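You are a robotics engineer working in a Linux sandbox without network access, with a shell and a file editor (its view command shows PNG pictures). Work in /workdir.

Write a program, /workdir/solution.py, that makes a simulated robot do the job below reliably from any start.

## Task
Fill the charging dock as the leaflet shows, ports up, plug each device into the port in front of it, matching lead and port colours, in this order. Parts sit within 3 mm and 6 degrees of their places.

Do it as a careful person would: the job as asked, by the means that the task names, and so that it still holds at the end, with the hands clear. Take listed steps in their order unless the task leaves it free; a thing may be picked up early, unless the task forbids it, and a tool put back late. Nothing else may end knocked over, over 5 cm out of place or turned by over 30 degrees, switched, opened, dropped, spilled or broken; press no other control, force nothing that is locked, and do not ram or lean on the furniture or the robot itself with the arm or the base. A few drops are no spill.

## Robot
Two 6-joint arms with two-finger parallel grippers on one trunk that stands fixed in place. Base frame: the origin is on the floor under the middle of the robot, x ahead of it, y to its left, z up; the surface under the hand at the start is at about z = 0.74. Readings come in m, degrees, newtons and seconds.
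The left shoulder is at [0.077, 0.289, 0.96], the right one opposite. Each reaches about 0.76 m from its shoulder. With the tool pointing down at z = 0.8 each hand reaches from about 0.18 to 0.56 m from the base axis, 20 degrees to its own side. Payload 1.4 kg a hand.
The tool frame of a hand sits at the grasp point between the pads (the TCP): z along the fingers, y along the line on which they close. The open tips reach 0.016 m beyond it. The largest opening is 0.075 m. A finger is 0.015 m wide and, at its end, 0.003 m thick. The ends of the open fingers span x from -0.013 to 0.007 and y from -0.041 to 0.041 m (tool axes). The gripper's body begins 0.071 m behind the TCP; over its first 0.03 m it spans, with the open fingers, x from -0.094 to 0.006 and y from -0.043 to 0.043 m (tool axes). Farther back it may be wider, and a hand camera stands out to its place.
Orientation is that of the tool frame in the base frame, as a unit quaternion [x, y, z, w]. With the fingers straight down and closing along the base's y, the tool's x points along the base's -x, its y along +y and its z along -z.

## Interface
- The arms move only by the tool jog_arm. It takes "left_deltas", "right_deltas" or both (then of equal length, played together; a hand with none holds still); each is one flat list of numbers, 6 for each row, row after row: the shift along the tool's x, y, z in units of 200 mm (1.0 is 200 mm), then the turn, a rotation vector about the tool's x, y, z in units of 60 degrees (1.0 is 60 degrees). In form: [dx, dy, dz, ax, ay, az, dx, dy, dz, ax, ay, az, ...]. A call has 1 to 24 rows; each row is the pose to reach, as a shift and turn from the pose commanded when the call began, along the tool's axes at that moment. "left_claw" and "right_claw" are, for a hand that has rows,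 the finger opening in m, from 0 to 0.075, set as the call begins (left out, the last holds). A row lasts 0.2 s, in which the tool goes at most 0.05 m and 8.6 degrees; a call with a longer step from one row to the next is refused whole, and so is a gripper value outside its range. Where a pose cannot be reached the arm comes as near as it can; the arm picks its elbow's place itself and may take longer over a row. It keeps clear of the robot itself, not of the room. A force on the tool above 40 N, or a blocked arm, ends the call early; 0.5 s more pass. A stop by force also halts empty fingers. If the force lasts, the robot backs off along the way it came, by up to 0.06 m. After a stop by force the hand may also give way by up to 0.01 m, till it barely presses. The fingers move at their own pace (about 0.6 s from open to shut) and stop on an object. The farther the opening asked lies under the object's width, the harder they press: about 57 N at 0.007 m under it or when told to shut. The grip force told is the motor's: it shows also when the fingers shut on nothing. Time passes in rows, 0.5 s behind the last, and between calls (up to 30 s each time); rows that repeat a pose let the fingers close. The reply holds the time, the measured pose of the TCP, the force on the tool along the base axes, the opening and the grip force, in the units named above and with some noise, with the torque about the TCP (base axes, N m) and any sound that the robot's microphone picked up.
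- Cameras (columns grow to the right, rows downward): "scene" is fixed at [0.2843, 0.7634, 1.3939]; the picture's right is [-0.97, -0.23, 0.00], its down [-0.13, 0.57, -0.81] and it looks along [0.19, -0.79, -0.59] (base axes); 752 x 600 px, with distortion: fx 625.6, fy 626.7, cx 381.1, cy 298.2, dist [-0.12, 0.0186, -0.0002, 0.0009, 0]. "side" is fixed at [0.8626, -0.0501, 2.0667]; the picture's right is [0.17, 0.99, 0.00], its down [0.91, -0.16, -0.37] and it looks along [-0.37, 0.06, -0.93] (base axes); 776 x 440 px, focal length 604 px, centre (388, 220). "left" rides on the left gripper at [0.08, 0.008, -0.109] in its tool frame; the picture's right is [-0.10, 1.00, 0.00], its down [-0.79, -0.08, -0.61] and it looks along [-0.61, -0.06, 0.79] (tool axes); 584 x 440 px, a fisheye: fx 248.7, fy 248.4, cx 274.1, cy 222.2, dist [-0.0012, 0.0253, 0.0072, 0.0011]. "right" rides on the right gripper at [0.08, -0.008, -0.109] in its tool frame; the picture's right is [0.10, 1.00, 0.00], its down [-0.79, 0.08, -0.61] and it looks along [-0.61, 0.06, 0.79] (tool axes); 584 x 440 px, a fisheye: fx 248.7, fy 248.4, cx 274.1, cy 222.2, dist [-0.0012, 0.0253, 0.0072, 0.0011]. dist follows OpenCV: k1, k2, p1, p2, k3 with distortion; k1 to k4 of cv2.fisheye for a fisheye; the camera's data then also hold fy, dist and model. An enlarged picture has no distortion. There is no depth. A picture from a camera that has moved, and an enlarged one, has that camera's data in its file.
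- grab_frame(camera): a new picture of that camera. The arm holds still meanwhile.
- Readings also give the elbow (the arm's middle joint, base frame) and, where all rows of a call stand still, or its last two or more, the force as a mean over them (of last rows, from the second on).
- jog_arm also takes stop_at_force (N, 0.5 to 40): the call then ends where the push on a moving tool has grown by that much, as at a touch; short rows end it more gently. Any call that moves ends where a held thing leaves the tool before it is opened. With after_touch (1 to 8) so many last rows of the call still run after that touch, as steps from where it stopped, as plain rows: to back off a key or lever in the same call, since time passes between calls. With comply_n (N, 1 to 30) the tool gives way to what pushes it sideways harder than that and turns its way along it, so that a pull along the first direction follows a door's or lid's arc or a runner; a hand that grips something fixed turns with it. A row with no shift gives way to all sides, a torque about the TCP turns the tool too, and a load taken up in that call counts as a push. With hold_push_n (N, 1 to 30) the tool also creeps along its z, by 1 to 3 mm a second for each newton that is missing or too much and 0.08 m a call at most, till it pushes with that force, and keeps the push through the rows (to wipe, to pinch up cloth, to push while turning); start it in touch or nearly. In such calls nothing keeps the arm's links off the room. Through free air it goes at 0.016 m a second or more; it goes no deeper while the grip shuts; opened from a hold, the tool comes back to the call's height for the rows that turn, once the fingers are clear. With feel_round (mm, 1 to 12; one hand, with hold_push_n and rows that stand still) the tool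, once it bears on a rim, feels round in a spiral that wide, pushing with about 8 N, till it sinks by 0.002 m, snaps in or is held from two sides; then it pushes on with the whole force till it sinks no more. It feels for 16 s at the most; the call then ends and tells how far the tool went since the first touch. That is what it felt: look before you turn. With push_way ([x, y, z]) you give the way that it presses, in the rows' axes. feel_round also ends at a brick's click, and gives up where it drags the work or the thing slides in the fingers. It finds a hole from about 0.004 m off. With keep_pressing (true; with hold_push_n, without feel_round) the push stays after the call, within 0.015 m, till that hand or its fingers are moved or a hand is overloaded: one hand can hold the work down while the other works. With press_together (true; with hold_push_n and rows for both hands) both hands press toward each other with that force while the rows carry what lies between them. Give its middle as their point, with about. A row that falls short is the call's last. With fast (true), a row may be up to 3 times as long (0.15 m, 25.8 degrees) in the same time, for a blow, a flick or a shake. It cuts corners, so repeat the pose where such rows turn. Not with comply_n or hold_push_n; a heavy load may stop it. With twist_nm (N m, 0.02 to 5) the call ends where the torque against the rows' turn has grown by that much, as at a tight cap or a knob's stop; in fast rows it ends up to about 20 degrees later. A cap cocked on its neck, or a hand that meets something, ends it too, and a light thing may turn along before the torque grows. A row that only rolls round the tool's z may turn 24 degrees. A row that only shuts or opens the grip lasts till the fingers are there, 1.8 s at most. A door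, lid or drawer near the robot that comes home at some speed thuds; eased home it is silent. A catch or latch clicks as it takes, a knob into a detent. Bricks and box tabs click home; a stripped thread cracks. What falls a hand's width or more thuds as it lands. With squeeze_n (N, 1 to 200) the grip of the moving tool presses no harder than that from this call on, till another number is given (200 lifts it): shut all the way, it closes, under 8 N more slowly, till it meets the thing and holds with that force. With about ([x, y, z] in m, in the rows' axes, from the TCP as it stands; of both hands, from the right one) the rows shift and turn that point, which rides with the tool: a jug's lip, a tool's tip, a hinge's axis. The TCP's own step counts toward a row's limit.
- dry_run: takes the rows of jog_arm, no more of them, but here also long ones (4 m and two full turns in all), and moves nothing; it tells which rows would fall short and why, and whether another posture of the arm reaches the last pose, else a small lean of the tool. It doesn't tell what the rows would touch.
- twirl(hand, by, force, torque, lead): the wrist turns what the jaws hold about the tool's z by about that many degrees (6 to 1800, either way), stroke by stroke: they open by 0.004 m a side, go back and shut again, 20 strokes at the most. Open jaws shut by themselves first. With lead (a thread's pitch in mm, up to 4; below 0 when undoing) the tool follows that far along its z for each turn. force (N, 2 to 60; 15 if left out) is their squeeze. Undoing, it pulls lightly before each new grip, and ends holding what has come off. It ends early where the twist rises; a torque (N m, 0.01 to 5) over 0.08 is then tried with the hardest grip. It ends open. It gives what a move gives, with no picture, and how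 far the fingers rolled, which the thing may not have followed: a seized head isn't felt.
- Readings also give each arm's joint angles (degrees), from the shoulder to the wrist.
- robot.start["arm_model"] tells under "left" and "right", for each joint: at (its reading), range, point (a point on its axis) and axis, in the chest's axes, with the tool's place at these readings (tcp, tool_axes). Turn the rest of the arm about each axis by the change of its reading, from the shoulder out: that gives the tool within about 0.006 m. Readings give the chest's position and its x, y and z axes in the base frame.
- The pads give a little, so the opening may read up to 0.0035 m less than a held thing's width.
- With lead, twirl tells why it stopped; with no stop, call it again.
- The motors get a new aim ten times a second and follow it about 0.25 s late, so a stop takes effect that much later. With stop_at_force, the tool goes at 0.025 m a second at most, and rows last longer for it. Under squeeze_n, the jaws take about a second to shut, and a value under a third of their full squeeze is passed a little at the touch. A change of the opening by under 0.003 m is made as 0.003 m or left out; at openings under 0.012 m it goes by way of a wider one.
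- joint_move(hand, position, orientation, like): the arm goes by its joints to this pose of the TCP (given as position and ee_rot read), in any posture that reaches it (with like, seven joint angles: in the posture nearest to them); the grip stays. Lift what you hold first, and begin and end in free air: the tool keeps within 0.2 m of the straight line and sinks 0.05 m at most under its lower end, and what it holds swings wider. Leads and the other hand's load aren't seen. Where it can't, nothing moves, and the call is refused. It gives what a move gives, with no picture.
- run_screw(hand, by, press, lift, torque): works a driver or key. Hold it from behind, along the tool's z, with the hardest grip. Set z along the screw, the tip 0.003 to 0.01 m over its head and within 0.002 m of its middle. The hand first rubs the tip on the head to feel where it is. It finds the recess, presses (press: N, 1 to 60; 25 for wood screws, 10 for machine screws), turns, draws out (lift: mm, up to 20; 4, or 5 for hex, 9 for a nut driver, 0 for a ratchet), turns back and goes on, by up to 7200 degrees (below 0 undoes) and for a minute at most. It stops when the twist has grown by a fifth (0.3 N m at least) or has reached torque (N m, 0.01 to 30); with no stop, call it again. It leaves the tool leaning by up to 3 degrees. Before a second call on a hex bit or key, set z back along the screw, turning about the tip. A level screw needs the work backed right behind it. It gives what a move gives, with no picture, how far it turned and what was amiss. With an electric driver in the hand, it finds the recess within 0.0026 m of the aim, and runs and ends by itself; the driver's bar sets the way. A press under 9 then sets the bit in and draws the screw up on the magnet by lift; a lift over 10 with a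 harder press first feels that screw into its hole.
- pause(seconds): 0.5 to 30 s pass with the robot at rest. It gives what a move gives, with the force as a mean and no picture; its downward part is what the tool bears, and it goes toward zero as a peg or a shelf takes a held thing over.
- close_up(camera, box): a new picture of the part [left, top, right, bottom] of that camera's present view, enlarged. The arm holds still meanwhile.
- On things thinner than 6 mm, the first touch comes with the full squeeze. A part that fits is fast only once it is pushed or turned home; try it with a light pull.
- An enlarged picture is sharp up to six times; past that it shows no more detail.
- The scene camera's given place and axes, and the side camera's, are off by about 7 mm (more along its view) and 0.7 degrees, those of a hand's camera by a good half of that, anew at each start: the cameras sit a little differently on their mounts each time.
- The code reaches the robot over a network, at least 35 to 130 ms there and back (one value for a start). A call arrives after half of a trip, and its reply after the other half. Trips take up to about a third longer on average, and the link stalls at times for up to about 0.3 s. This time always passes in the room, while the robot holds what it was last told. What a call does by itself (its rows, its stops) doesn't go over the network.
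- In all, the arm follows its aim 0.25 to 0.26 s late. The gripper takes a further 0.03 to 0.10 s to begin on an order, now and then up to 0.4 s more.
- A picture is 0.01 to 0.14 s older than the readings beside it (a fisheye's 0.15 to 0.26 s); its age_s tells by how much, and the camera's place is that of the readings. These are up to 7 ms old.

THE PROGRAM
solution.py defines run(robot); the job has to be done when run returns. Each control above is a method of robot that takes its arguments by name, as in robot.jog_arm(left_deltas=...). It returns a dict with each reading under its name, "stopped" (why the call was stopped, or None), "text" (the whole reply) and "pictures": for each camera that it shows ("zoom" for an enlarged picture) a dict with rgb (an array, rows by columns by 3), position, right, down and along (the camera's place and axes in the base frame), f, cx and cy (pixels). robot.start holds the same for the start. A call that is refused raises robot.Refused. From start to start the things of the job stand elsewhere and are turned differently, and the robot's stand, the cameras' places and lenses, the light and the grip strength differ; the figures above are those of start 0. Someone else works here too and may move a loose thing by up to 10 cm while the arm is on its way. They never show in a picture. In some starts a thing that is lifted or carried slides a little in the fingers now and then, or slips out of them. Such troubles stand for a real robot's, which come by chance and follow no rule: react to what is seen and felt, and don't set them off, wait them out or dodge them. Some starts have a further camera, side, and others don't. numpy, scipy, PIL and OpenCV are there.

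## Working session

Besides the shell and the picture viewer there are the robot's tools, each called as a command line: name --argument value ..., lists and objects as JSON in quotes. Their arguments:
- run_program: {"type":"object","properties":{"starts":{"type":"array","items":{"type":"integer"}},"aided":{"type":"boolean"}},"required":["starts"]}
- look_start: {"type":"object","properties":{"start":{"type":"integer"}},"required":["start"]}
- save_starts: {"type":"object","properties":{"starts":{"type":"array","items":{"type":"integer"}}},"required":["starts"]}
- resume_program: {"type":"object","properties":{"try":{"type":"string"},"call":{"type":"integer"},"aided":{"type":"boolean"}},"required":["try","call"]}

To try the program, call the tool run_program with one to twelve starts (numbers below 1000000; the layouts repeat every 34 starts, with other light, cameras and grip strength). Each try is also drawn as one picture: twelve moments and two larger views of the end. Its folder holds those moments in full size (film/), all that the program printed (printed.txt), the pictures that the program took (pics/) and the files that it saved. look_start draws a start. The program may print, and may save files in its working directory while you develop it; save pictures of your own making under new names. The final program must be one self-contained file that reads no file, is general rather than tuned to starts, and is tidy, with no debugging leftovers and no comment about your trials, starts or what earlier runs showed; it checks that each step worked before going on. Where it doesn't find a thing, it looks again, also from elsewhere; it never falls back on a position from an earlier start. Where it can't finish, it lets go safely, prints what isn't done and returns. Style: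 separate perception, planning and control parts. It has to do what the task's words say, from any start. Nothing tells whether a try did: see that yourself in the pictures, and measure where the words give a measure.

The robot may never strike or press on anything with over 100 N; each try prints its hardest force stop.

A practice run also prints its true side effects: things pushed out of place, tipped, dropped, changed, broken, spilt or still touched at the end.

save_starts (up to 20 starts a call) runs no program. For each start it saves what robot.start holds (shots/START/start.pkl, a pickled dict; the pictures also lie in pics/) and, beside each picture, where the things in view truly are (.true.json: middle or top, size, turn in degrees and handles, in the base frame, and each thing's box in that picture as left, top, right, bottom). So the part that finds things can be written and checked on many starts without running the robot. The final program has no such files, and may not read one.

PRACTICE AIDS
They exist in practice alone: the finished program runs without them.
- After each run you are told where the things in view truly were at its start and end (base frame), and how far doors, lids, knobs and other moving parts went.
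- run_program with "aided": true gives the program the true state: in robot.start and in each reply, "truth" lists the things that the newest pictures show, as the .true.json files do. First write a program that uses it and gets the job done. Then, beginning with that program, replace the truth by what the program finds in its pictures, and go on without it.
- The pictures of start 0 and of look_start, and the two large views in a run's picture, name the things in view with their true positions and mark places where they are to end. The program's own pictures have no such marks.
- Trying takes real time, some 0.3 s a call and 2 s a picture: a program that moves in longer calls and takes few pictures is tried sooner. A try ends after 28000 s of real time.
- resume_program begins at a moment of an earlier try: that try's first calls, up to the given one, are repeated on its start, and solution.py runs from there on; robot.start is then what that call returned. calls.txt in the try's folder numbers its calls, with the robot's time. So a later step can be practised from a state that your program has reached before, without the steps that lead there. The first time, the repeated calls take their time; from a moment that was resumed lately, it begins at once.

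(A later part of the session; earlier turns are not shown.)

```bash
cd /workdir && cp -r src src_ctx11 && wc src/*.py && cat src/90_job.py
```

```text
   173    708   5924 src/00_head.py
   139    748   5721 src/10_parts.py
   297   1799  14924 src/20_view.py
    55    351   2648 src/30_dock.py
    15    108    810 src/32_fingers.py
   135    962   7792 src/34_search.py
    89    639   4890 src/36_fit.py
    59    473   3593 src/38_leads.py
   237   1062   9044 src/40_scene.py
    81    511   4435 src/50_kin.py
    88    478   4286 src/52_calib.py
   139    880   7665 src/54_plan.py
   195   1359  11265 src/56_grip.py
   103    858   6593 src/58_places.py
   153    749   7546 src/70_arm.py
   411   2573  23517 src/72_eyes.py
   308   1545  14535 src/80_hands.py
   215   1055  10888 src/90_job.py
  2892  16858 146076 total


# ======================================================================
# The job
# ======================================================================

class Job:
    PATIENCE = 6

    def __init__(self, robot):
        self.arms = [Arm(robot, name, chain) for name, chain in chains_of(robot.start).items()]
        self.arms[0].partner, self.arms[1].partner = self.arms[::-1]
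        self.scene = Scene()
        self.eyes = Eyes(robot, self.arms, self.scene)
        self.hands = Hands(self.scene, self.eyes)

    @property
    def planners(self):
        return [arm.planner for arm in self.arms]

    def prepare(self):
        if self.scene.dock is None:
            for arm in self.arms:
                self.eyes.park(arm)
            self.eyes.find_dock()
            for camera in self.eyes.fixed:
                camera.register(self.scene.dock)
        for arm in self.arms:
            if len(arm.calibration.sightings) < 6:
                self.eyes.calibrate(arm)
        if not self.scene.surveyed and self.hands.hold is None:
            self.eyes.survey()

    def cheapest(self, parts, goals, choose, good_enough, without=(), extra=[]):
        """The best choice for any of some parts, by way of more and more stopovers till one is good enough."""
        for relays in (0, 2) if parts[0].shape.is_plug else (0, 1, 3):
            plans = (itinerary(self.scene, part, goals, relays, self.planners, self.scene.solids(part, *without) + extra) for part in parts)
            best = min(((*choose(plan), plan.part) for plan in plans), key=lambda choice: choice[0])
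            if best[0] < (50 if relays else good_enough):
                break
        return best

    def make_room(self, parts, goal, waiting):
        """Moves a device that keeps the arms from some parts or from their goal: aside, or else into its pocket."""
        scene, points = self.scene, [goal.frame[:3, 3]] + [part.middle for part in parts]
        loose = [device for device in scene.devices if device.place not in scene.pockets and device not in parts + waiting]
        loose.sort(key=lambda device: np.linalg.norm(device.middle - points, axis=1).min())
        pockets = {device: pocket for device, pocket in zip(scene.devices, scene.pockets) if device.depth or not scene.empty(scene.slots)}
        groups = [group for count in range(len(loose)) for group in itertools.combinations(loose, count + 1)]
        for group in sorted(groups, key=lambda group: any(device.depth for device in group)):
            moved = [device.shape.solid(pockets[device].frame) for device in group if device in pockets]
            for extra in (moved, [])[:1 + bool(moved)]:
                if np.isfinite(self.cheapest(parts, [goal], Itinerary.best_grip, 50, group, extra)[0]):
                    device = group[0]
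                    print("ROOM", device.shape.name, len(group))
                    for_good = device.depth or (extra and device in pockets)
                    return self.deliver([device], [pockets[device]] if for_good else aside_places(scene, device, points), parts + waiting)
        raise Setback(f"no way for the {parts[0].shape.name}")

    def set_off(self, goals):
        """Puts the held part into a goal, or into the best place on the way there."""
        hold = self.hands.hold
        choose = lambda plan: plan.best_place(self.arms.index(hold.arm), hold.grip)
        cost, place, frame, _ = self.cheapest([hold.part], goals, choose, 9 if hold.part.shape.is_plug else 6)
        print("PUT", round(cost, 1), place in goals, frame[:3, 3] * 1000)
        if np.isinf(cost):
            raise Setback(f"no place for the {hold.part.shape.name}")
        if place.taking:
            print("PASS", hold.arm.name, frame[:3, 2], place.taking.tool[:3, 3] * 1000, place.taking.tool[:3, 2])
            self.hands.hand_over(frame, place.taking)
        else:
            self.hands.put(place, frame)

    def give_up_hold(self):
        """Sets the held part down on the table as it is."""
        hold = self.hands.hold
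        part, hand = hold.part, self.arms.index(hold.arm)
        near = self.scene.lead_of(part).waiting_spot if part.shape.is_plug else hold.frame[:3, 3]
        stances = [*LYING, hold.frame[:3, :3]] if part.shape.is_plug else [hold.frame[:3, :3]]
        places = table_places(part, stances, spots_near(self.scene, part, near[:2], 20), np.arange(0, 180, 30.0))
        cost, _, frame = Itinerary(part, places, [], 0, self.planners, self.scene.solids(part)).best_place(hand, hold.grip)
        print("ASIDE", part.shape.name, round(cost, 1), frame[:3, 3] * 1000)
        if np.isinf(cost):
            self.hands.let_down()
        else:
            self.hands.lay_aside(frame)

    def advance(self, parts, goals):
        """Takes one of some parts a step on its way to one of some places. Tells whether there is a way."""
        if self.hands.hold is not None and self.hands.hold.part not in parts:
            self.give_up_hold()
            raise Setback("another part was in hand")
        if self.hands.hold is None:
            cost, hand, grip, play, part = self.cheapest(parts, goals, Itinerary.best_grip, 11)
            if np.isinf(cost):
                return False
            print("PICK", part.shape.name, round(cost, 1), self.arms[hand].name, Rotation.from_matrix((part.grip_frame @ grip.tool)[:3, :3] @ DOWN).as_euler("ZYX", True), play)
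            if not self.hands.seize(self.arms[hand], part, grip, play):
                return True
            self.hands.lift()
        self.set_off(goals)
        return True

    def deliver(self, parts, goals, waiting=[]):
        """Brings one of some parts into one of some places."""
        for _ in range(10):
            if any(part.sits_in(goals) for part in parts):
                return
            if not self.advance(parts, goals):
                self.make_room(parts, goals[0], waiting)
        raise Setback(f"the {parts[0].shape.name} does not get to its place")

    def fetch_early(self):
        """Brings closer any device that the dividers would cut off."""
        scene = self.scene
        fence = [DIVIDER.solid(slot.frame) for slot in scene.slots]
        for device, pocket in zip(scene.devices, scene.pockets):
            if not device.depth and np.isinf(self.cheapest([device], [pocket], Itinerary.best_grip, 50, scene.devices, fence)[0]):
                print("EARLY", device.shape.name)
                self.deliver([device], aside_places(scene, device, [scene.dock[:3, 3], scene.rack.middle]))

    def fill_dock(self):
        scene = self.scene
        if not scene.within(scene.slots):
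            self.fetch_early()
        for index in reversed(range(len(scene.slots))):
            self.deliver([part for part in scene.dividers if part.place not in scene.slots[index + 1:]], [scene.slots[index]])
        for pocket, device in zip(scene.pockets[::-1], scene.devices[::-1]):
            self.deliver([device], [pocket])

    def rearrange(self, lead):
        """Lays a lead down before the dock, or at least draws it closer. Tells whether there was a way to."""
        points, yaws = self.eyes.find_cord(lead)
        for arm in self.arms[::-1] if len(points) else ():
            for tug in tugs(self.scene, lead, arm.planner, points, yaws):
                print("TUG", len(points), tug[0][:3, 3] * 1000, Rotation.from_matrix(tug[0][:3, :3] @ DOWN).as_euler("ZYX", True), tug[2].hanging)
                self.hands.tug(arm, lead, *tug)
                return True
            for stroke in rakes(self.scene, lead, arm.planner, points, yaws):
                print("RAKE", len(points), stroke[0][:3, 3] * 1000, Rotation.from_matrix(stroke[0][:3, :3] @ DOWN).as_euler("ZYX", True))
                self.hands.rake(arm, lead, stroke)
                return True
        print("NOTUG", len(points))
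        return False

    def connect(self, lead):
        """Puts a lead's wide plug into the dock and its narrow one into the device."""
        if lead.open_ends and lead.attempts and self.hands.hold is None:
            self.eyes.insist(lead.socket.host)
        lead.attempts += bool(lead.open_ends)
        for _ in range(18):
            if not lead.open_ends:
                return
            plug, goal = lead.open_ends[0]
            if self.hands.hold is None and plug.is_loose_plug:
                if plug.frame is None:
                    self.eyes.find_plugs(lead)
                if (plug.frame is None or not lead.is_laid_out) and self.rearrange(lead):
                    continue
                if plug.frame is None:
                    raise Setback(f"the {plug.shape.name} is nowhere to be seen")
            if not self.advance([plug], [goal]) and not (plug.is_loose_plug and self.rearrange(lead)):
                raise Setback(f"no way for the {plug.shape.name}")
        raise Setback(f"the {lead.colour} lead does not get to its place")

    def recover(self):
        """Takes stock after a setback."""
        scene, hands = self.scene, self.hands
        hands.take_stock()
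        if hands.hold is not None and hands.hold.setbacks >= 2:
            self.give_up_hold()
        for lead in scene.leads:
            lead.stir()
        scene.surveyed = hands.hold is not None or all(part.shape.is_plug for part in scene.loose_ends())

    def work(self):
        self.prepare()
        self.fill_dock()
        for lead in sorted(self.scene.leads, key=lambda lead: lead.attempts // 4):
            self.connect(lead)
        for arm in self.arms:
            self.eyes.park(arm)
        if any("pop" in arm.heard for arm in self.arms):
            self.eyes.inspect()

    def do(self):
        """Works till the job is done, or till setback follows setback without any headway."""
        fewest, patience = np.inf, self.PATIENCE
        while patience and self.scene.loose_ends():
            try:
                self.work()
            except Setback as setback:
                print("SETBACK", setback)
                with contextlib.suppress(Setback):
                    self.recover()
            left = len(self.scene.loose_ends())
            fewest, patience = min(left, fewest), self.PATIENCE if left < fewest else patience - 1
        self.finish()
        SNAP(self)

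    def finish(self):
        """Lets go of anything held, takes the hands away and tells what is not done."""
        for let_go in (self.give_up_hold, self.hands.let_down):
            if self.hands.hold is not None:
                with contextlib.suppress(Setback):
                    let_go()
        for arm in self.arms:
            with contextlib.suppress(Setback):
                self.eyes.park(arm)
        left = [part.shape.name for part in self.scene.loose_ends()]
        print("Not in place: " + ", ".join(left) if left else "The dock is filled and every device is plugged in.")


def run(robot):
    Job(robot).do()
```

```bash
cd /workdir && cat src/80_hands.py
```

```text
# ======================================================================
# Control: picking up and putting in
# ======================================================================

TAPS = np.vstack([np.zeros(3), turn(Z, np.array([180, 60, 300, 0, 120, 240])) @ X])


@dataclass
class Hold:
    arm: Arm
    part: Part
    grip: Grip
    setbacks: int = 0

    @property
    def frame(self):
        """Where the part is."""
        return self.arm.tool @ inverse(self.grip.tool)

    def seen_at(self, frame):
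        self.grip = Grip(inverse(frame) @ self.arm.tool, self.grip.width)
        self.arm.load = replace(self.arm.load, points=apply(inverse(self.grip.tool), self.part.shape.skin()))

    def bearing(self, frame, newtons):
        """The aims at which the part stays at a pose and pushes down with each of some forces."""
        return self.arm.chain.bearing(frame @ self.grip.tool, frame[:3, 3], newtons)


class Hands:
    """Moves one part at a time, and checks each step by sight and by the arm's readings."""

    def __init__(self, scene, eyes):
        self.scene, self.eyes, self.hold = scene, eyes, None

    def seize(self, arm, part, grip, play):
        """Closes the fingers on a part. Tells False if a close look shows that it needs another grip."""
        self.eyes.call(arm)
        above = lambda height: shifted(part.grip_frame @ grip.tool, height * way_out(part.frame, part.grip_frame @ grip.tool))
        arm.reopen(grip.opening(play), self.scene.obstacles())
        arm.travel(above(STAND_OFF), self.scene.obstacles())
        planned = part.grip_frame
        seen = self.eyes.measure(arm, part)
        if not seen:
            self.eyes.insist(part)
        distance, angle = apart(planned, part.grip_frame)
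        if distance > 8 * MM or angle > 8:
            return False
        if not seen:
            self.eyes.call(arm)
            arm.travel(above(STAND_OFF), self.scene.obstacles())
            self.eyes.measure(arm, part)
        arm.slide(above(26 * MM))
        arm.settle(above(0 if part.standing else 4 * MM), 0.6)
        if not part.standing:
            arm.slide(above(-3 * MM), 2.5 * MM)
        grip = grip.closed_at(inverse(part.grip_frame) @ arm.tool)
        arm.set_fingers(0.0)
        print("  gripped", arm.opening * 1000, grip.width * 1000, arm.force)
        if part.is_loose_plug:
            grip = min(grip, grip.rolled(part.shape), key=lambda option: abs(arm.opening - option.width))
        if abs(arm.opening - grip.width) > 3.7 * MM:
            self.release(arm, grip.opening(play), part.frame)
            raise Setback(f"the fingers missed the {part.shape.name}")
        self.hold = Hold(arm, part, grip)
        arm.load = Load(apply(inverse(grip.tool), part.shape.skin()))
        return True

    def lift(self):
        arm, part = self.hold.arm, self.hold.part
        if part.shape.is_plug:
            lead = self.scene.lead_of(part)
            lead.stir()
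            lead.haunt = lead.port.frame[:3, 3] * (1, 1, 0) + (-0.1, -0.1, TABLE_Z)
            arm.load.tether, arm.load.leash = lead.tether(part), LEAD_LENGTH - 0.08
        rise = part.depth + 25 * MM
        part.forget()
        arm.slide(shifted(arm.aim, rise * Z), 5 * MM)
        self.check_hold()

    def check_hold(self):
        hold = self.hold
        if hold.arm.opening < hold.grip.width - 3.7 * MM:
            hold.arm.load, self.hold = NO_LOAD, None
            raise Setback(f"the {hold.part.shape.name} slipped out")

    def take_stock(self):
        """After a surprise: forgets a part that is no longer in the fingers."""
        if self.hold is not None:
            self.hold.setbacks += 1
            self.hold.arm.set_fingers(0.0)
            with contextlib.suppress(Setback):
                self.check_hold()

    def release(self, arm, opening, frame):
        """Opens the fingers and backs them off a part."""
        arm.set_fingers(opening)
        arm.load, self.hold = NO_LOAD, None
        arm.slide(shifted(arm.aim, STAND_OFF * way_out(frame, arm.aim)), 7 * MM)

    def hover(self, frame):
        """Brings the held part to a little above a pose, from higher up, so that the joints' friction acts one way."""
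        arm, tools = self.hold.arm, shifted(frame @ self.hold.grip.tool, np.c_[[15, 15, 13, 11, 9]] * MM * Z)
        arm.play(np.concatenate([line(arm.aim, tools[0], 6 * MM), tools[1:]]))

    def align(self, place, mouth):
        """Looks at the held part above the mouth of its place, and again if that brings a big correction."""
        for _ in range(3):
            self.hover(mouth)
            self.check_hold()
            expected = self.hold.frame
            self.eyes.gauge(self.hold, place)
            print("  align", gap(mouth, self.hold.frame) * U)
            if np.all(np.abs(gap(expected, self.hold.frame)) < spreads(4, 3)):
                return

    def home_in(self, mouth, place=None):
        """Lowers the held part to just above a pose in small steps that make up for the arm's lag, with a last look at a place."""
        hold = self.hold
        self.hover(mouth)
        for height in (7, 5.5, 4, 3, 2, 1.5, 1.2):
            if height == 3 and place is not None:
                self.eyes.gauge(hold, place)
            if height < 2 and np.abs(gap(mouth, hold.frame)[:2]).max() < 0.55 * MM:
                break
            hold.arm.make_up(inverse(hold.grip.tool), 0.7)
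            hold.arm.slide(shifted(mouth @ hold.grip.tool, height * MM * Z))
            print("  home", gap(mouth, hold.frame) * U, hold.arm.force)

    def tap_in(self, place, mouth, scatter):
        """Dips the held part into the mouth of its place, each time a little elsewhere, till it goes in."""
        hold = self.hold
        for aside in TAPS * scatter:
            self.home_in(shifted(mouth, aside), None if aside.any() else place)
            hold.arm.play(shifted(mouth @ hold.grip.tool, aside + np.c_[[1, 0, -1, -2, -3.5, -5, -6]] * MM * Z))
            print("  tap", aside[:2] * 1000, gap(mouth, hold.frame) * U, hold.arm.force)
            if (hold.frame - mouth)[2, 3] < -3.7 * MM:
                return True
        return False

    def set_down(self, frame):
        """Lowers the held part till it bears, then takes the push off. Tells whether it got all the way down."""
        hold, arm = self.hold, self.hold.arm
        home = frame @ hold.grip.tool
        give = (hold.bearing(frame, [1.0])[0] @ inverse(hold.grip.tool) - frame)[:3, 3]
        pushing = shifted(home, -np.c_[[2, 4, 5]] * MM * (0.25 * Z + 0.75 * give / give[2]))
        arm.play(np.concatenate([line(arm.aim, home, 2.5 * MM), pushing]))
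        print("  down", gap(frame, hold.frame) * U, arm.force)
        height = (hold.frame - frame)[2, 3]
        arm.slide(shifted(home, max(height - MM, -3 * MM) * Z))
        return height < 3.5 * MM

    def push(self, frame, since, newtons):
        """Brings the held plug's push from one force to another. Tells what is left of it: nothing if the arm was stopped."""
        try:
            self.hold.arm.play(self.hold.bearing(frame, np.linspace(since, newtons, max(4, int(abs(newtons - since) / 6) + 2))))
        except Setback as setback:
            print("  STOP", setback)
            return 0
        return newtons

    def press_home(self, mouth, frame):
        """Presses the held plug onto its port, harder and harder. Tells whether it is heard to snap in."""
        hold, arm = self.hold, self.hold.arm
        entered, pushed = shifted(mouth, -2.5 * MM * Z), 0
        arm.heard.discard("snap")
        arm.slide(entered @ hold.grip.tool, 1.2 * MM)
        print("  dip", gap(frame, hold.frame) * U, arm.force)
        for newtons in (5, 10, 15, 20, 24, 28, 32, 36):
            pushed = self.push(entered, pushed, newtons)
            print("  press", newtons, gap(frame, hold.frame) * U, arm.force, arm.heard)
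            missed = (hold.frame - frame)[2, 3] < -(6 + 0.5 * newtons) * MM
            if "snap" in arm.heard or missed or np.linalg.norm(arm.force) > 32:
                break
        if "snap" in arm.heard:
            entered, pushed = frame, self.push(frame, pushed, min(newtons + 3, 20))
        self.push(entered, self.push(entered, pushed, pushed / 2), 0)
        print("  down", gap(frame, hold.frame) * U, arm.force, "snap" in arm.heard)
        return "snap" in arm.heard

    def hand_over(self, frame, grip):
        """Holds the plug out at a pose, where the other hand takes it in a grip."""
        hold, giver, taker, obstacles = self.hold, self.hold.arm, self.hold.arm.partner, self.scene.obstacles()
        self.eyes.call(giver)
        taker.reopen(grip.opening(TAKING_PLAY), obstacles)
        giver.travel(frame @ hold.grip.tool, obstacles, pace=0.7)
        self.check_hold()
        frame = hold.frame
        taker.travel(frame @ grip.tool @ pose(-STAND_OFF * Z), obstacles)
        for distance in (14 * MM, 0):
            frame = self.eyes.spot(hold, frame)
            taker.settle(frame @ grip.tool @ pose(-distance * Z), 0.5)
        grip = grip.closed_at(inverse(frame) @ taker.tool)
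        taker.set_fingers(0.0)
        print("  taken", taker.opening * 1000, grip.width * 1000, taker.force)
        if abs(taker.opening - grip.width) > 2.5 * MM:
            self.back_off(taker, grip.opening(TAKING_PLAY))
            raise Setback(f"the {taker.name} hand missed the {hold.part.shape.name}")
        self.hold = Hold(taker, hold.part, grip)
        taker.load, giver.load = giver.load, NO_LOAD
        self.hold.seen_at(self.hold.frame)
        self.back_off(giver, hold.grip.opening(RELEASE_PLAY))
        self.check_hold()

    def back_off(self, arm, opening):
        arm.set_fingers(opening)
        arm.slide(arm.aim @ pose(-STAND_OFF * Z), 7 * MM)

    def carry(self, mouth):
        """Takes the held part to above a pose."""
        hold, arm = self.hold, self.hold.arm
        self.eyes.call(arm)
        obstacles = self.scene.obstacles(hold.part)
        above = shifted(mouth @ hold.grip.tool, np.c_[[20, 35, 50, 65]] * MM * Z)
        room = arm.planner.clearance(above, obstacles, arm.opening, arm.load)
        room = np.where(arm.planner.slack(above) > 2, np.minimum(room, Planner.MARGIN), -1)
        arm.travel(above[room.argmax()], obstacles, pace=0.7)
        self.check_hold()

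    def put(self, place, frame):
        hold, arm = self.hold, self.hold.arm
        mouth = frame @ pose(place.depth * Z)
        self.carry(mouth)
        for attempt, aside in enumerate(TAPS):
            if hold.part.shape.is_plug and attempt % 3 == 0:
                self.eyes.post_watcher(hold, place)
            self.align(place, mouth)
            if hold.part.shape.is_plug:
                self.home_in(shifted(mouth, 0.6 * MM * aside), place)
                if self.press_home(shifted(mouth, 0.6 * MM * aside), frame):
                    break
            elif (not place.depth or self.tap_in(place, mouth, (0.9 + 0.2 * attempt) * MM)) and self.set_down(frame):
                break
        else:
            arm.slide(shifted(mouth @ hold.grip.tool, 20 * MM * Z), 5 * MM)
            raise Setback(f"the {hold.part.shape.name} does not go in")
        self.leave(place, frame)

    def leave(self, place, frame):
        """Lets go of the held part in its place and, unless it has snapped in, looks whether it stays there."""
        hold, part = self.hold, self.hold.part
        part.frame, part.place, part.snapped = frame, place, part.shape.is_plug
        self.release(hold.arm, hold.grip.opening(RELEASE_PLAY), frame)
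        if not part.snapped and not self.eyes.measure(hold.arm, part, 2.0):
            self.eyes.insist(part)
        if part.sits_in(self.scene.pockets):
            part.frame = frame

    def lay_aside(self, frame):
        """Sets the held part on the table by feel. Where it comes to rest has to be seen anew."""
        hold = self.hold
        self.carry(frame)
        hold.arm.slide(shifted(frame @ hold.grip.tool, -4 * MM * Z), 4 * MM)
        self.release(hold.arm, hold.grip.opening(RELEASE_PLAY), frame)

    def let_down(self):
        """Lowers the held part straight down till it touches something, and lets go of it there."""
        hold = self.hold
        with contextlib.suppress(Setback):
            hold.arm.slide(shifted(hold.arm.aim, (TABLE_Z - hold.arm.tool[2, 3]) * Z), 5 * MM, stop_at_force=10)
        self.release(hold.arm, hold.grip.opening(RELEASE_PLAY), hold.frame)

    def touch_down(self, arm, tool, opening):
        """Sets the fingertips on the table by feel. Tells how far above the pose the arm then aims."""
        self.eyes.call(arm)
        arm.reopen(opening, self.scene.obstacles())
        arm.travel(shifted(tool, STAND_OFF * Z), self.scene.obstacles())
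        arm.slide(shifted(tool, 18 * MM * Z), 6 * MM)
        for height in (13, 9):
            arm.make_up()
            arm.slide(shifted(tool, height * MM * Z), 3 * MM)
        free = arm.force[2]
        for height in range(1, -16, -3):
            arm.slide(shifted(tool, height * MM * Z), 3 * MM)
            print("  touch", height, (arm.tool - tool)[:3, 3] * 1000, arm.force, free)
            if arm.force[2] > free + 6:
                break
        return height * MM

    def rake(self, arm, lead, stroke):
        """Draws a cord closer with the shut fingers."""
        height = self.touch_down(arm, stroke[0], 0.0)
        lead.stir()
        arm.play(shifted(stroke, (height + MM) * Z))
        arm.slide(shifted(stroke[-1], STAND_OFF * Z))

    def tug(self, arm, lead, pinch, lifted, load, laying):
        """Lifts a lead by its cord and lays it down elsewhere."""
        self.touch_down(arm, pinch, PINCH_OPENING)
        lead.stir()
        lead.tugs += 1
        arm.set_fingers(PINCH_WIDTH)
        print("  pinched", arm.opening * 1000, arm.squeeze)
        try:
            arm.slide(shifted(pinch, 0.02 * Z), 5 * MM)
            print("  lifted", arm.opening * 1000, arm.squeeze)
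            if arm.squeeze < 3:
                raise Setback(f"the fingers missed the {lead.colour} lead")
            arm.load, lead.haunt = load, lead.waiting_spot - 0.02 * lead.outward
            arm.slide(lifted)
            arm.travel(laying[0], self.scene.obstacles(), pace=0.5)
            arm.play(np.concatenate([laying[[0] * 6], laying]))
            print("  laid", arm.opening * 1000, arm.squeeze)
        finally:
            arm.load = NO_LOAD
            arm.set_fingers(PINCH_OPENING)
            arm.slide(shifted(arm.aim, STAND_OFF * Z))
```

```bash
cd /workdir && cat src/72_eyes.py
```

```text
# ======================================================================
# Control: looking
# ======================================================================

KINDRED = {"grey": "white"}
DOCK_PATTERN = lattice((-0.06, 0.05), (-0.11, 0.11), [0])


class FixedCamera:
    """A camera of the room."""

    def __init__(self, robot, name, arms):
        self.robot, self.name, self.arms = robot, name, arms
        self.lens = View(robot.start["pictures"][name])
        self.error = np.eye(4)

    def posed(self, picture):
        view = View(picture, self.lens.table)
        view.frame = self.error @ view.told
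        view.blockers = self.ready().blockers
        return view

    def ready(self):
        """The camera as it is now, for telling what it would see."""
        self.lens.frame = self.error @ self.lens.told
        self.lens.blockers = [solid for arm in self.arms for solid in arm.solids()]
        return self.lens

    def glance(self):
        return self.posed(self.robot.grab_frame(camera=self.name)["pictures"][self.name])

    def look(self, points, margin=6):
        box = self.ready().box_around(points, margin)
        return self.posed(self.robot.close_up(camera=self.name, box=box)["pictures"]["zoom"])

    def register(self, dock):
        """Corrects the camera's pose by the dock."""
        view = self.look(apply(dock, DOCK_PATTERN), 25)
        model = DOCK_EDGES.placed(inverse(view.frame) @ dock)
        seen = search_dock(view)[1]
        start = view.frame if seen is None else seen @ inverse(dock) @ view.frame
        fit = fit_pose([view], lambda *_: model, view.frame, spreads([8, 8, 12], 1.0), (7 * MM, *FINE_REACHES), start)
        print("register", self.name, fit.support, gap(view.frame, fit.frame) * U)
        if fit.support > 0.35:
            self.error = view.frame @ inverse(fit.frame) @ self.error


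class Eyes:
    """Brings cameras to bear on things, and keeps them calibrated."""

    def __init__(self, robot, arms, scene):
        self.arms, self.scene = arms, scene
        self.fixed = [FixedCamera(robot, name, arms) for name in ("scene", "side") if name in robot.start["pictures"]]

    def park(self, arm):
        rest = pose((0.24, arm.chain.side * 0.52, 0.99), hand_rotation(arm.chain.side * 30, 10))
        if apart(arm.tool, rest)[0] > 0.04:
            if not self.scene.surveyed:
                arm.rise(self.scene.obstacles())
            arm.travel(rest, self.scene.obstacles())

    def call(self, arm):
        """Clears the table for one arm."""
        self.park(arm.partner)

    def dock_in(self, view):
        """The dock's fit in a view, without any guess."""
        score, frame = search_dock(view)
        if score < 0.9:
            return Fit(frame, np.zeros((6, 6)), 0.0, 0)
        return fit_pose([view], lambda *_: DOCK_EDGES, frame, spreads([15, 15, 1], [0.3, 0.3, 4]), (6 * MM, *FINE_REACHES[:3]))

    def find_dock(self):
        def views():
            yield from (camera.glance() for camera in self.fixed)
            for arm, y in itertools.product(self.arms[::-1], (-0.1, 0.1, -0.3)):
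                yield from (arm.glance() for _ in self.tour(arm, np.array([0.48, y, TABLE_Z]), (0.3, 0.42), 50, 1))

        for view in views():
            fit = self.dock_in(view)
            if fit.support > 0.5:
                self.scene.set_dock(flat_pose(*fit.frame[:2, 3], TABLE_Z + DOCK_SIZE[2], yaw_of(fit.frame)))
                return
        raise Setback("the dock is nowhere to be seen")

    def tour(self, arm, target, distances, elevation, count, subject=()):
        """Brings a hand's camera to look at a point, time after time, from sides that differ as much as they can."""
        obstacles = self.scene.obstacles()
        tools = arm.planner.viewpoints(target, distances, obstacles, arm.opening, elevation)
        eyes = (tools @ arm.calibration.mount)[:, :3, 3]
        clear = in_sight(target, eyes, [solid for solid in self.scene.solids(*subject) if solid.distance(target) > 0], -MM)
        if not clear.any():
            return
        self.call(arm)
        tools, sights = tools[clear], unit(eyes[clear] - target)
        angles = arm.chain.solve(tools)[0] * Planner.EFFORT
        effort = lambda: np.linalg.norm(angles - arm.chain.solve(arm.tool)[0] * Planner.EFFORT, axis=-1)
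        traits = np.c_[sights, angles / 120]
        chosen = [np.argmin(effort() / 400 - sights[:, 2])]
        while len(chosen) < min(count, len(tools)):
            chosen.append(np.linalg.norm(traits[:, None] - traits[chosen], axis=-1).min(1).argmax())
        while chosen:
            tool = tools[chosen.pop(0)]
            if arm.planner.slack(tool) > 2:
                arm.travel(tool, obstacles)
                yield
            chosen.sort(key=effort().__getitem__)

    def seat_camera(self, arm):
        """Measures how the camera sits on the hand, by the fingers."""
        for opening in (0.02, WIDE_OPEN):
            arm.set_fingers(opening)
            view = arm.look(apply(arm.tool, lattice([0.007], np.array([-1, 1]) * (opening / 2 + 0.012), (0.02, -0.035))))
            view.frame, view.blockers = np.eye(4), []
            fit = fit_pose([view], lambda *_: finger_edges(arm.opening), inverse(arm.calibration.mount),
                           spreads(5, 0.6), (8 * MM, 6 * MM, *FINE_REACHES))
            if fit.support > 0.6:
                carry = adjoint(inverse(fit.frame))
                arm.calibration.add_seat(inverse(fit.frame), carry.T @ fit.information @ carry)

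    def sight_dock(self, arm):
        """Learns where the hand truly is from one picture of the dock."""
        dock = self.scene.dock
        view = arm.look(apply(dock, DOCK_PATTERN), 15)
        starts = (search_dock(view, rise * MM)[1] for rise in (0, 10, -10, 20, -20))
        for start in itertools.chain([dock], starts):
            fit = fit_pose([view], lambda *_: DOCK_EDGES, dock, spreads(30, 8), (6 * MM, *FINE_REACHES), start)
            if fit.support > 0.62:
                print("sight", round(fit.support, 2), gap(dock, fit.frame) * U)
                arm.calibration.add_sighting(arm.reading, dock @ inverse(fit.frame) @ view.frame, dock, fit.information)
                return
        print("sight failed")

    def calibrate(self, arm):
        self.seat_camera(arm)
        target = self.scene.dock[:3, 3] + 0.02 * Z + 0.04 * arm.chain.side * Y
        for count in (8, 4, 4):
            for _ in self.tour(arm, target, (0.22, 0.34), 30, count):
                self.sight_dock(arm)
            if len(arm.calibration.sightings) >= 6:
                return
        raise Setback(f"the {arm.name} hand's camera does not make out the dock")

    def overview(self, arms):
        """Wide pictures from above of the table before some arms."""
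        views = []
        for arm in sorted(arms, key=lambda arm: abs(arm.tool[1, 3])):
            arm.rise(self.scene.obstacles())
            for x, y in ((0.36, 0.0), (0.52, 0.1), (0.52, 0.35), (0.33, 0.35)):
                target = np.array([x, y * arm.chain.side, TABLE_Z + 0.04])
                views += [arm.glance() for _ in self.tour(arm, target, (0.28, 0.42), 48, 1, self.scene.parts)]
        self.park(arm)
        views += [camera.glance() for camera in self.fixed]
        return views

    def evidence(self, views, part):
        others = [other for other in self.scene.parts if other is not part and other.frame is not None]
        tint = part.shape.body.tint
        alike = [other.solid for other in others if KINDRED.get(other.shape.body.tint, other.shape.body.tint) == KINDRED.get(tint, tint)]
        alike += [Solid.box(lead.port.frame @ pose(lead.port.depth * Z), RING_SIZE) for lead in self.scene.leads if lead.colour == tint]
        veils = ("grey", "black") if part is self.scene.rack else ()
        return [Evidence(view, tint, self.scene.solids(part), alike + ROBOT_STAND, veils) for view in views]

    def find_rack(self, views):
        """Finds the rack, and by what stands in it which way round it is."""
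        scene = self.scene
        found = search(RACK, self.evidence(views, scene.rack), (*TABLE_AREA[0], TABLE_Z + 6 * MM),
                       (*TABLE_AREA[1], TABLE_Z + RACK.size[2]), STANDING)
        if not found or found[0][0] < 0.15:
            raise Setback("the rack is nowhere to be seen")
        contents = {part: part.place.seat for part in scene.within(scene.rack_slots)}
        frames = found[0][1] @ HALF_TURNS
        scores = sum((agreement(part.shape, frames @ seat, self.evidence(views, part), 4 * MM)
                      for part, seat in contents.items() if part.shape is not DIVIDER), np.zeros(2))
        members = [(RACK, np.eye(4))] + [(part.shape, seat) for part, seat in contents.items()]

        def model(view, frame):
            solids = [shape.solid(frame @ seat) for shape, seat in members]
            return Edges.join([shape_edges(shape, view, frame @ seat, solids[:k] + solids[k + 1:] + scene.solids()).placed(seat)
                               for k, (shape, seat) in enumerate(members)])

        fit = fit_pose(views, model, frames[scores.argmax()], spreads([8, 8, 0.1], [0.01, 0.01, 3]), (9 * MM, 6 * MM, 4 * MM, 3 * MM))
        print("rack", round(found[0][0], 2), round(fit.support, 2), fit.frame[:3, 3] * 1000, yaw_of(fit.frame))
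        scene.set_rack(fit.frame)

    def likely_poses(self, views, part):
        """Searches the whole table for a part, first as it would stand, then in any pose. Gives merits and poses."""
        evidence, shape, found = self.evidence(views, part), part.shape, []
        corners = (*TABLE_AREA[0], TABLE_Z + 3 * MM), (*TABLE_AREA[1], TABLE_Z + shape.size[2])
        for stances in (STANDING, LYING)[shape is DIVIDER:]:
            for score, frame, _ in search(shape, evidence, *corners, stances, tumbling=stances is LYING):
                fit = fit_part(views, shape, frame, pose(apply(frame, shape.body.centre)), spreads([6, 6, 0.5], [0.3, 0.3, 8]),
                               self.scene.solids(part), WIDE_REACHES[1:4])
                found.append((score + fit.support * min(fit.count / 300, 1), fit.frame))
            found.sort(key=lambda entry: -entry[0])
            if found and found[0][0] > 0.9:
                break
        print("find", shape.name, [(round(f[0], 2), f[1][:3, 3] * 1000) for f in found[:3]])
        return found

    def find(self, views, part):
        for merit, frame in self.likely_poses(views, part)[:4]:
            part.frame = frame
            if (merit > 0.9 and part.standing) or self.confirm(part, 3):
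                return
        part.frame = None
        raise Setback(f"the {part.shape.name} is nowhere to be seen")

    def survey(self):
        """Finds the rack and all dividers and devices that are not in the dock."""
        scene = self.scene
        views = self.overview(self.arms)
        loose = [part for part in scene.devices[::-1] + scene.dividers if not part.depth]
        for part in [scene.rack, *loose, *scene.within(scene.rack_slots)]:
            part.frame = None
        self.find_rack(views)
        for part in loose:
            self.find(views, part)
        for view in views[::-1]:
            scene.note_bare(view)
        scene.surveyed = True

    def close_views(self, target, half_width, count):
        """Close pictures, from above and from several sides, of what lies around a point."""
        around, views = target + CUBE * (2 * half_width, 2 * half_width, 0.02), []
        arms = sorted(self.arms, key=lambda arm: arm.chain.side * (0.1 - target[1]))
        for (farthest, elevation), arm in itertools.product(((0.23, 52), (0.33, 36)), arms):
            if len(views) < 2:
                tour = self.tour(arm, target, half_width + np.array([0.13, farthest]), elevation, count - len(views), self.scene.plugs)
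                views += [arm.look(around) for _ in tour]
        return views

    def identify_plugs(self, lead, spot):
        """Takes a close look at a spot, and tells apart the missing plugs of a lead that are there."""
        views, options = self.close_views(spot, 0.055, 2), []
        for plug in (plug for plug in lead.loose_plugs if plug.frame is None and views):
            options += [(*option, plug) for option in plug_poses(plug.shape, views, self.evidence(views, plug), spot, self.scene.solids())]
        for merit, frame, plug in sorted(options, key=lambda option: -option[0]):
            others = [other.middle for other, _ in lead.ends if other.frame is not None]
            if merit > 1.0 and plug.frame is None and all(np.linalg.norm(apply(frame, plug.shape.body.centre) - other) > 11 * MM for other in others):
                goal = dict(lead.ends)[plug]
                plug.frame, plug.place = frame, goal if frame[2, 2] > 0.9 and apart(frame, goal.frame)[0] < 9 * MM else None
                plug.snapped = plug.place is goal and plug.height < 2 * MM
                print("  plug", plug.shape.name, round(merit, 2), frame[:3, 3] * 1000, frame[:3, 2], frame[2, 0].round(2))
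                for view in views: NOTES.append(("fit", view.call, plug.shape.name, frame))

    def sweeps(self, lead):
        """Sets of pictures, each with the corners of the area that it is good for: at a lead's haunt, before the dock, everywhere."""
        if lead.haunt is not None:
            for middle, half_width in ((lead.haunt, 0.09), (lead.waiting_spot - 0.08 * lead.outward, 0.16)):
                yield self.close_views(middle, half_width, 3), middle[:2] + np.c_[[-1.2, 1.2]] * half_width
        for arms in (self.arms[1:], self.arms):
            yield self.overview(arms), TABLE_AREA

    def find_plugs(self, lead):
        """Searches for a lead's loose plugs, farther and farther afield."""
        lead.stir()
        for views, (low, high) in self.sweeps(lead):
            looked_at = []
            for view in views[::-1]:
                self.scene.note_bare(view)
            for spot in blobs(lead.narrow.shape, self.evidence(views, lead.loose_plugs[0]), (*low, TABLE_Z + 4 * MM), (*high, TABLE_Z + 0.07), 5):
                if lead.can_reach(spot) and all(np.linalg.norm(spot - other) > 0.03 for other in looked_at):
                    looked_at.append(spot)
                    print("  spot", lead.colour, spot * 1000)
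                    self.identify_plugs(lead, spot)
                if all(plug.frame is not None for plug in lead.loose_plugs):
                    return
        if all(plug.frame is None for plug in lead.loose_plugs):
            raise Setback(f"the {lead.colour} lead is nowhere to be seen")

    def find_cord(self, lead):
        """Points at which a lead's cord lies free on the table behind its loose plugs, and its direction there."""
        behind = [plug.middle + 0.09 * unit(plug.frame[:3, 2] * (1, 1, 0)) for plug in lead.loose_plugs if plug.frame is not None]
        middle = np.r_[np.mean(behind, 0)[:2], TABLE_Z]
        views = self.close_views(middle, 0.11, 3)
        if not views:
            raise Setback(f"the {lead.colour} lead is out of sight")
        points, yaws = cord_points(views, lead.colour, middle - 0.13, middle + 0.13, self.scene.solids())
        behind_plugs = lead.distance_to_tips(points) > 0.055
        return points[behind_plugs], yaws[behind_plugs]

    def anchored(self, view, place, others, shift_mm):
        """Sets a view right by a device's socket, or else by the edges around a place. Tells whether that worked."""
        if place.is_socket and anchor_at_socket(view, place.mouth, others, 3.0):
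            return True
        return anchor(view, self.scene.landmarks(place, view), others, shift_mm)

    def post_watcher(self, hold, place):
        """Brings the free hand's camera to where it sees a held plug and its port from the side."""
        arm, target = hold.arm.partner, place.mouth[:3, 3]
        solids = self.scene.solids() + [solid.placed(pose(target - hold.frame[:3, 3] + 4 * MM * Z)) for solid in hold.arm.solids()]
        tools = arm.planner.viewpoints(target, (0.23, 0.34), solids + hold.arm.solids(), arm.opening, 24)
        eyes = (tools @ arm.calibration.mount)[:, :3, 3]
        clear = np.all([in_sight(point, eyes, solids) for point in target + lattice((-0.005, 0.005), [0], (0.002, 0.008))], 0)
        if clear.any():
            sights = unit(eyes[clear] - target)
            costs = np.abs(np.abs(sights @ hold.arm.tool[:3, 1]) - 0.85) + 0.5 * np.abs(sights[:, 2] - 0.52) + 0.5 / arm.planner.slack(tools[clear])
            print("  WATCH", len(tools), clear.sum(), sights[costs.argmin()], costs.min().round(2))
            with contextlib.suppress(Setback):
                arm.travel(tools[clear][costs.argmin()], self.scene.obstacles())

    def side_views(self, cameras, shape, frame, place):
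        """Pictures from those of some cameras that see a part's lower end and what it is to go into."""
        scene, skin = self.scene, shape.skin()
        points = apply(frame, skin)
        for camera in cameras:
            if camera.ready().sees(points[skin[:, 2] < (0.3 if shape.is_plug else 0.5) * shape.size[2]], scene.solids()).mean() > 0.5:
                view = camera.look(points, 20)
                if self.anchored(view, place, [*scene.solids(place.host), shape.solid(frame)], 2.0):
                    yield view

    def measure(self, arm, part, shift_mm=6.0):
        """Takes a close look at a part that isn't held, and updates its pose. Tells whether it was seen."""
        scene, shape, place = self.scene, part.shape, part.place
        others = scene.solids(part)
        view = arm.look(apply(part.frame, shape.skin()), 22 if part.depth else 12)
        pivot, prior = pose(part.middle), spreads([shift_mm, shift_mm, 2.5], [0.6, 0.6, shift_mm])
        slack = prior * 1.5 if place or part.standing else spreads(1.5 * shift_mm, 8)
        if part.is_loose_plug:
            pivot, prior, slack = plug_pivot(shape, part.frame), spreads([4, 4, 0.6], [8, 2, 6]), spreads([5, 5, 0.6], [20, 2, 10])
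        elif part.depth and self.anchored(view, place, scene.solids(place.host), min(shift_mm, 4.0)):
            arm.trust(view)
            pivot, prior = place.frame @ pose(place.depth / 2 * Z), spreads([0.6, 0.6, 2.0 if shape.is_plug else 0.4], [2.5, 1.0, 1.0])
            slack = spreads([1, 1, 3], [4, 5, 2])
        fit = best_fit([view], shape, part.frame, pivot, prior, slack, others, 0.62 if part.depth and not shape.is_plug else 0.86)
        share = colour_share([view], shape, fit.frame, others)
        print("  measure", shape.name, round(fit.support, 2), fit.count, round(share, 2), gap(part.frame, fit.frame) * U)
        NOTES.append(("fit", view.call, shape.name, fit.frame))
        if fit.support < (0.72 if share < 0.4 else 0.55) or fit.count < 25:
            return False
        part.frame = port_up(view, shape, fit.frame, others) if shape.has_port else fit.frame
        return True

    def confirm(self, part, looks=1):
        """Measures a part from wherever it can be seen well. Tells whether it is there."""
        seen, target = 0, apply(part.frame, (0, 0, 0.8 * part.shape.size[2]))
        for arm in sorted(self.arms, key=lambda arm: np.linalg.norm(arm.tool[:3, 3] - target)):
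            for _ in self.tour(arm, target, (0.17, 0.3), 35, 3, [part]):
                seen += self.measure(arm, part)
                if seen >= looks:
                    return True
        return seen > 0

    def insist(self, part):
        """It is a setback if a part is not to be seen from anywhere at the place where it should be."""
        if not self.confirm(part):
            part.forget()
            raise Setback(f"the {part.shape.name} is not where it was")

    def inspect(self):
        """Looks once more at every plug; one that has come out is forgotten."""
        for arm in self.arms:
            arm.heard.discard("pop")
        for plug in self.scene.plugs:
            if plug.snapped and not self.confirm(plug):
                print("GONE", plug.shape.name)
                plug.forget()

    def spot(self, hold, guess):
        """Where the free hand's camera sees a plug that the other hand holds out."""
        shape = hold.part.shape
        view = hold.arm.partner.look(apply(guess, shape.skin()), 22)
        pivot = pose(apply(guess, shape.body.centre), view.frame[:3, :3])
        rig = [solid.placed(hold.grip.tool) for solid in gripper_solids(hold.grip.width)]
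        view.blockers = hold.arm.partner.solids()[-len(rig):]
        fit = best_fit([view], replace(shape, cover=rig), guess, pivot, spreads([3, 3, 0.6], 1.5), spreads([4, 4, 0.6], 3), [], 0.7)
        print("  offered", round(fit.support, 2), fit.count, gap(pivot, fit.frame @ inverse(guess) @ pivot) * U)
        NOTES.append(("fit", view.call, shape.name, fit.frame))
        if fit.support < 0.4 or fit.count < 15:
            raise Setback(f"the {shape.name} is not in the hand as it should be")
        return fit.frame

    def gauge(self, hold, place):
        """Measures how a part sits in the hand and, near a deep place, where the hand is."""
        scene, arm, shape = self.scene, hold.arm, hold.part.shape
        others = scene.solids()
        views = [arm.look(apply(hold.frame, shape.skin()), 40 if place.is_socket else 22)]
        anchored = place.depth and self.anchored(views[0], place, [*scene.solids(place.host), shape.solid(hold.frame)], 3.0)
        if anchored:
            arm.trust(views[0])
        if place.depth and not shape.is_plug:
            views += self.side_views(self.fixed, shape, hold.frame, place)
        prior = spreads([1.5, 0.4, 1.5], [0.8, 2, 0.8]) if len(views) > 1 else spreads([0.5, 0.4, 0.5], [0.8, 0.6, 0.8])
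        fit = best_fit(views, shape, hold.frame, arm.tool @ pose(PAD), prior, spreads([4, 0.5, 4], [1, 9, 1]), others,
                       0.8 if len(views) > 1 else 0.6)
        share = colour_share(views[:1], shape, fit.frame, others)
        print("  gauge", shape.name, len(views), round(fit.support, 2), fit.count, round(share, 2), gap(hold.frame, fit.frame) * U)
        for view in views: NOTES.append(("fit", view.call, shape.name, fit.frame))
        if fit.support < (0.6 if share < 0.35 and not shape.is_plug else 0.45):
            raise Setback(f"the {shape.name} is not in the hand as it should be")
        hold.seen_at(fit.frame)
        if shape.is_plug and place.depth and not self.gauge_from_side(hold, place, views[0].eye) and not anchored:
            raise Setback(f"the port for the {shape.name} is not to be seen")

    def gauge_from_side(self, hold, place, eye):
        """Measures what the hand's own camera tells badly: how far off a held plug's tip is, and its lean. Tells whether it did."""
        shape, tip = hold.part.shape, hold.frame[:3, 3]
        sight = unit(tip - eye)
        across = unit(np.cross(hold.arm.tool[:3, 1], sight))
        pivot = pose(tip, np.c_[across, np.cross(sight, across), sight])
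        for view in self.side_views([hold.arm.partner, *self.fixed], shape, hold.frame, place):
            fit = best_fit([view], shape, hold.frame, pivot, spreads([0.6, 0.3, 2.5], [0.3, 2.5, 0.3]),
                           spreads([0.6, 0.3, 4], [0.3, 7, 0.3]), self.scene.solids(), 0.7)
            print("  side", round(fit.support, 2), fit.count, gap(hold.frame, fit.frame) * U)
            NOTES.append(("fit", view.call, shape.name, fit.frame))
            if fit.support > 0.5:
                hold.seen_at(fit.frame)
                return True
        return False
```

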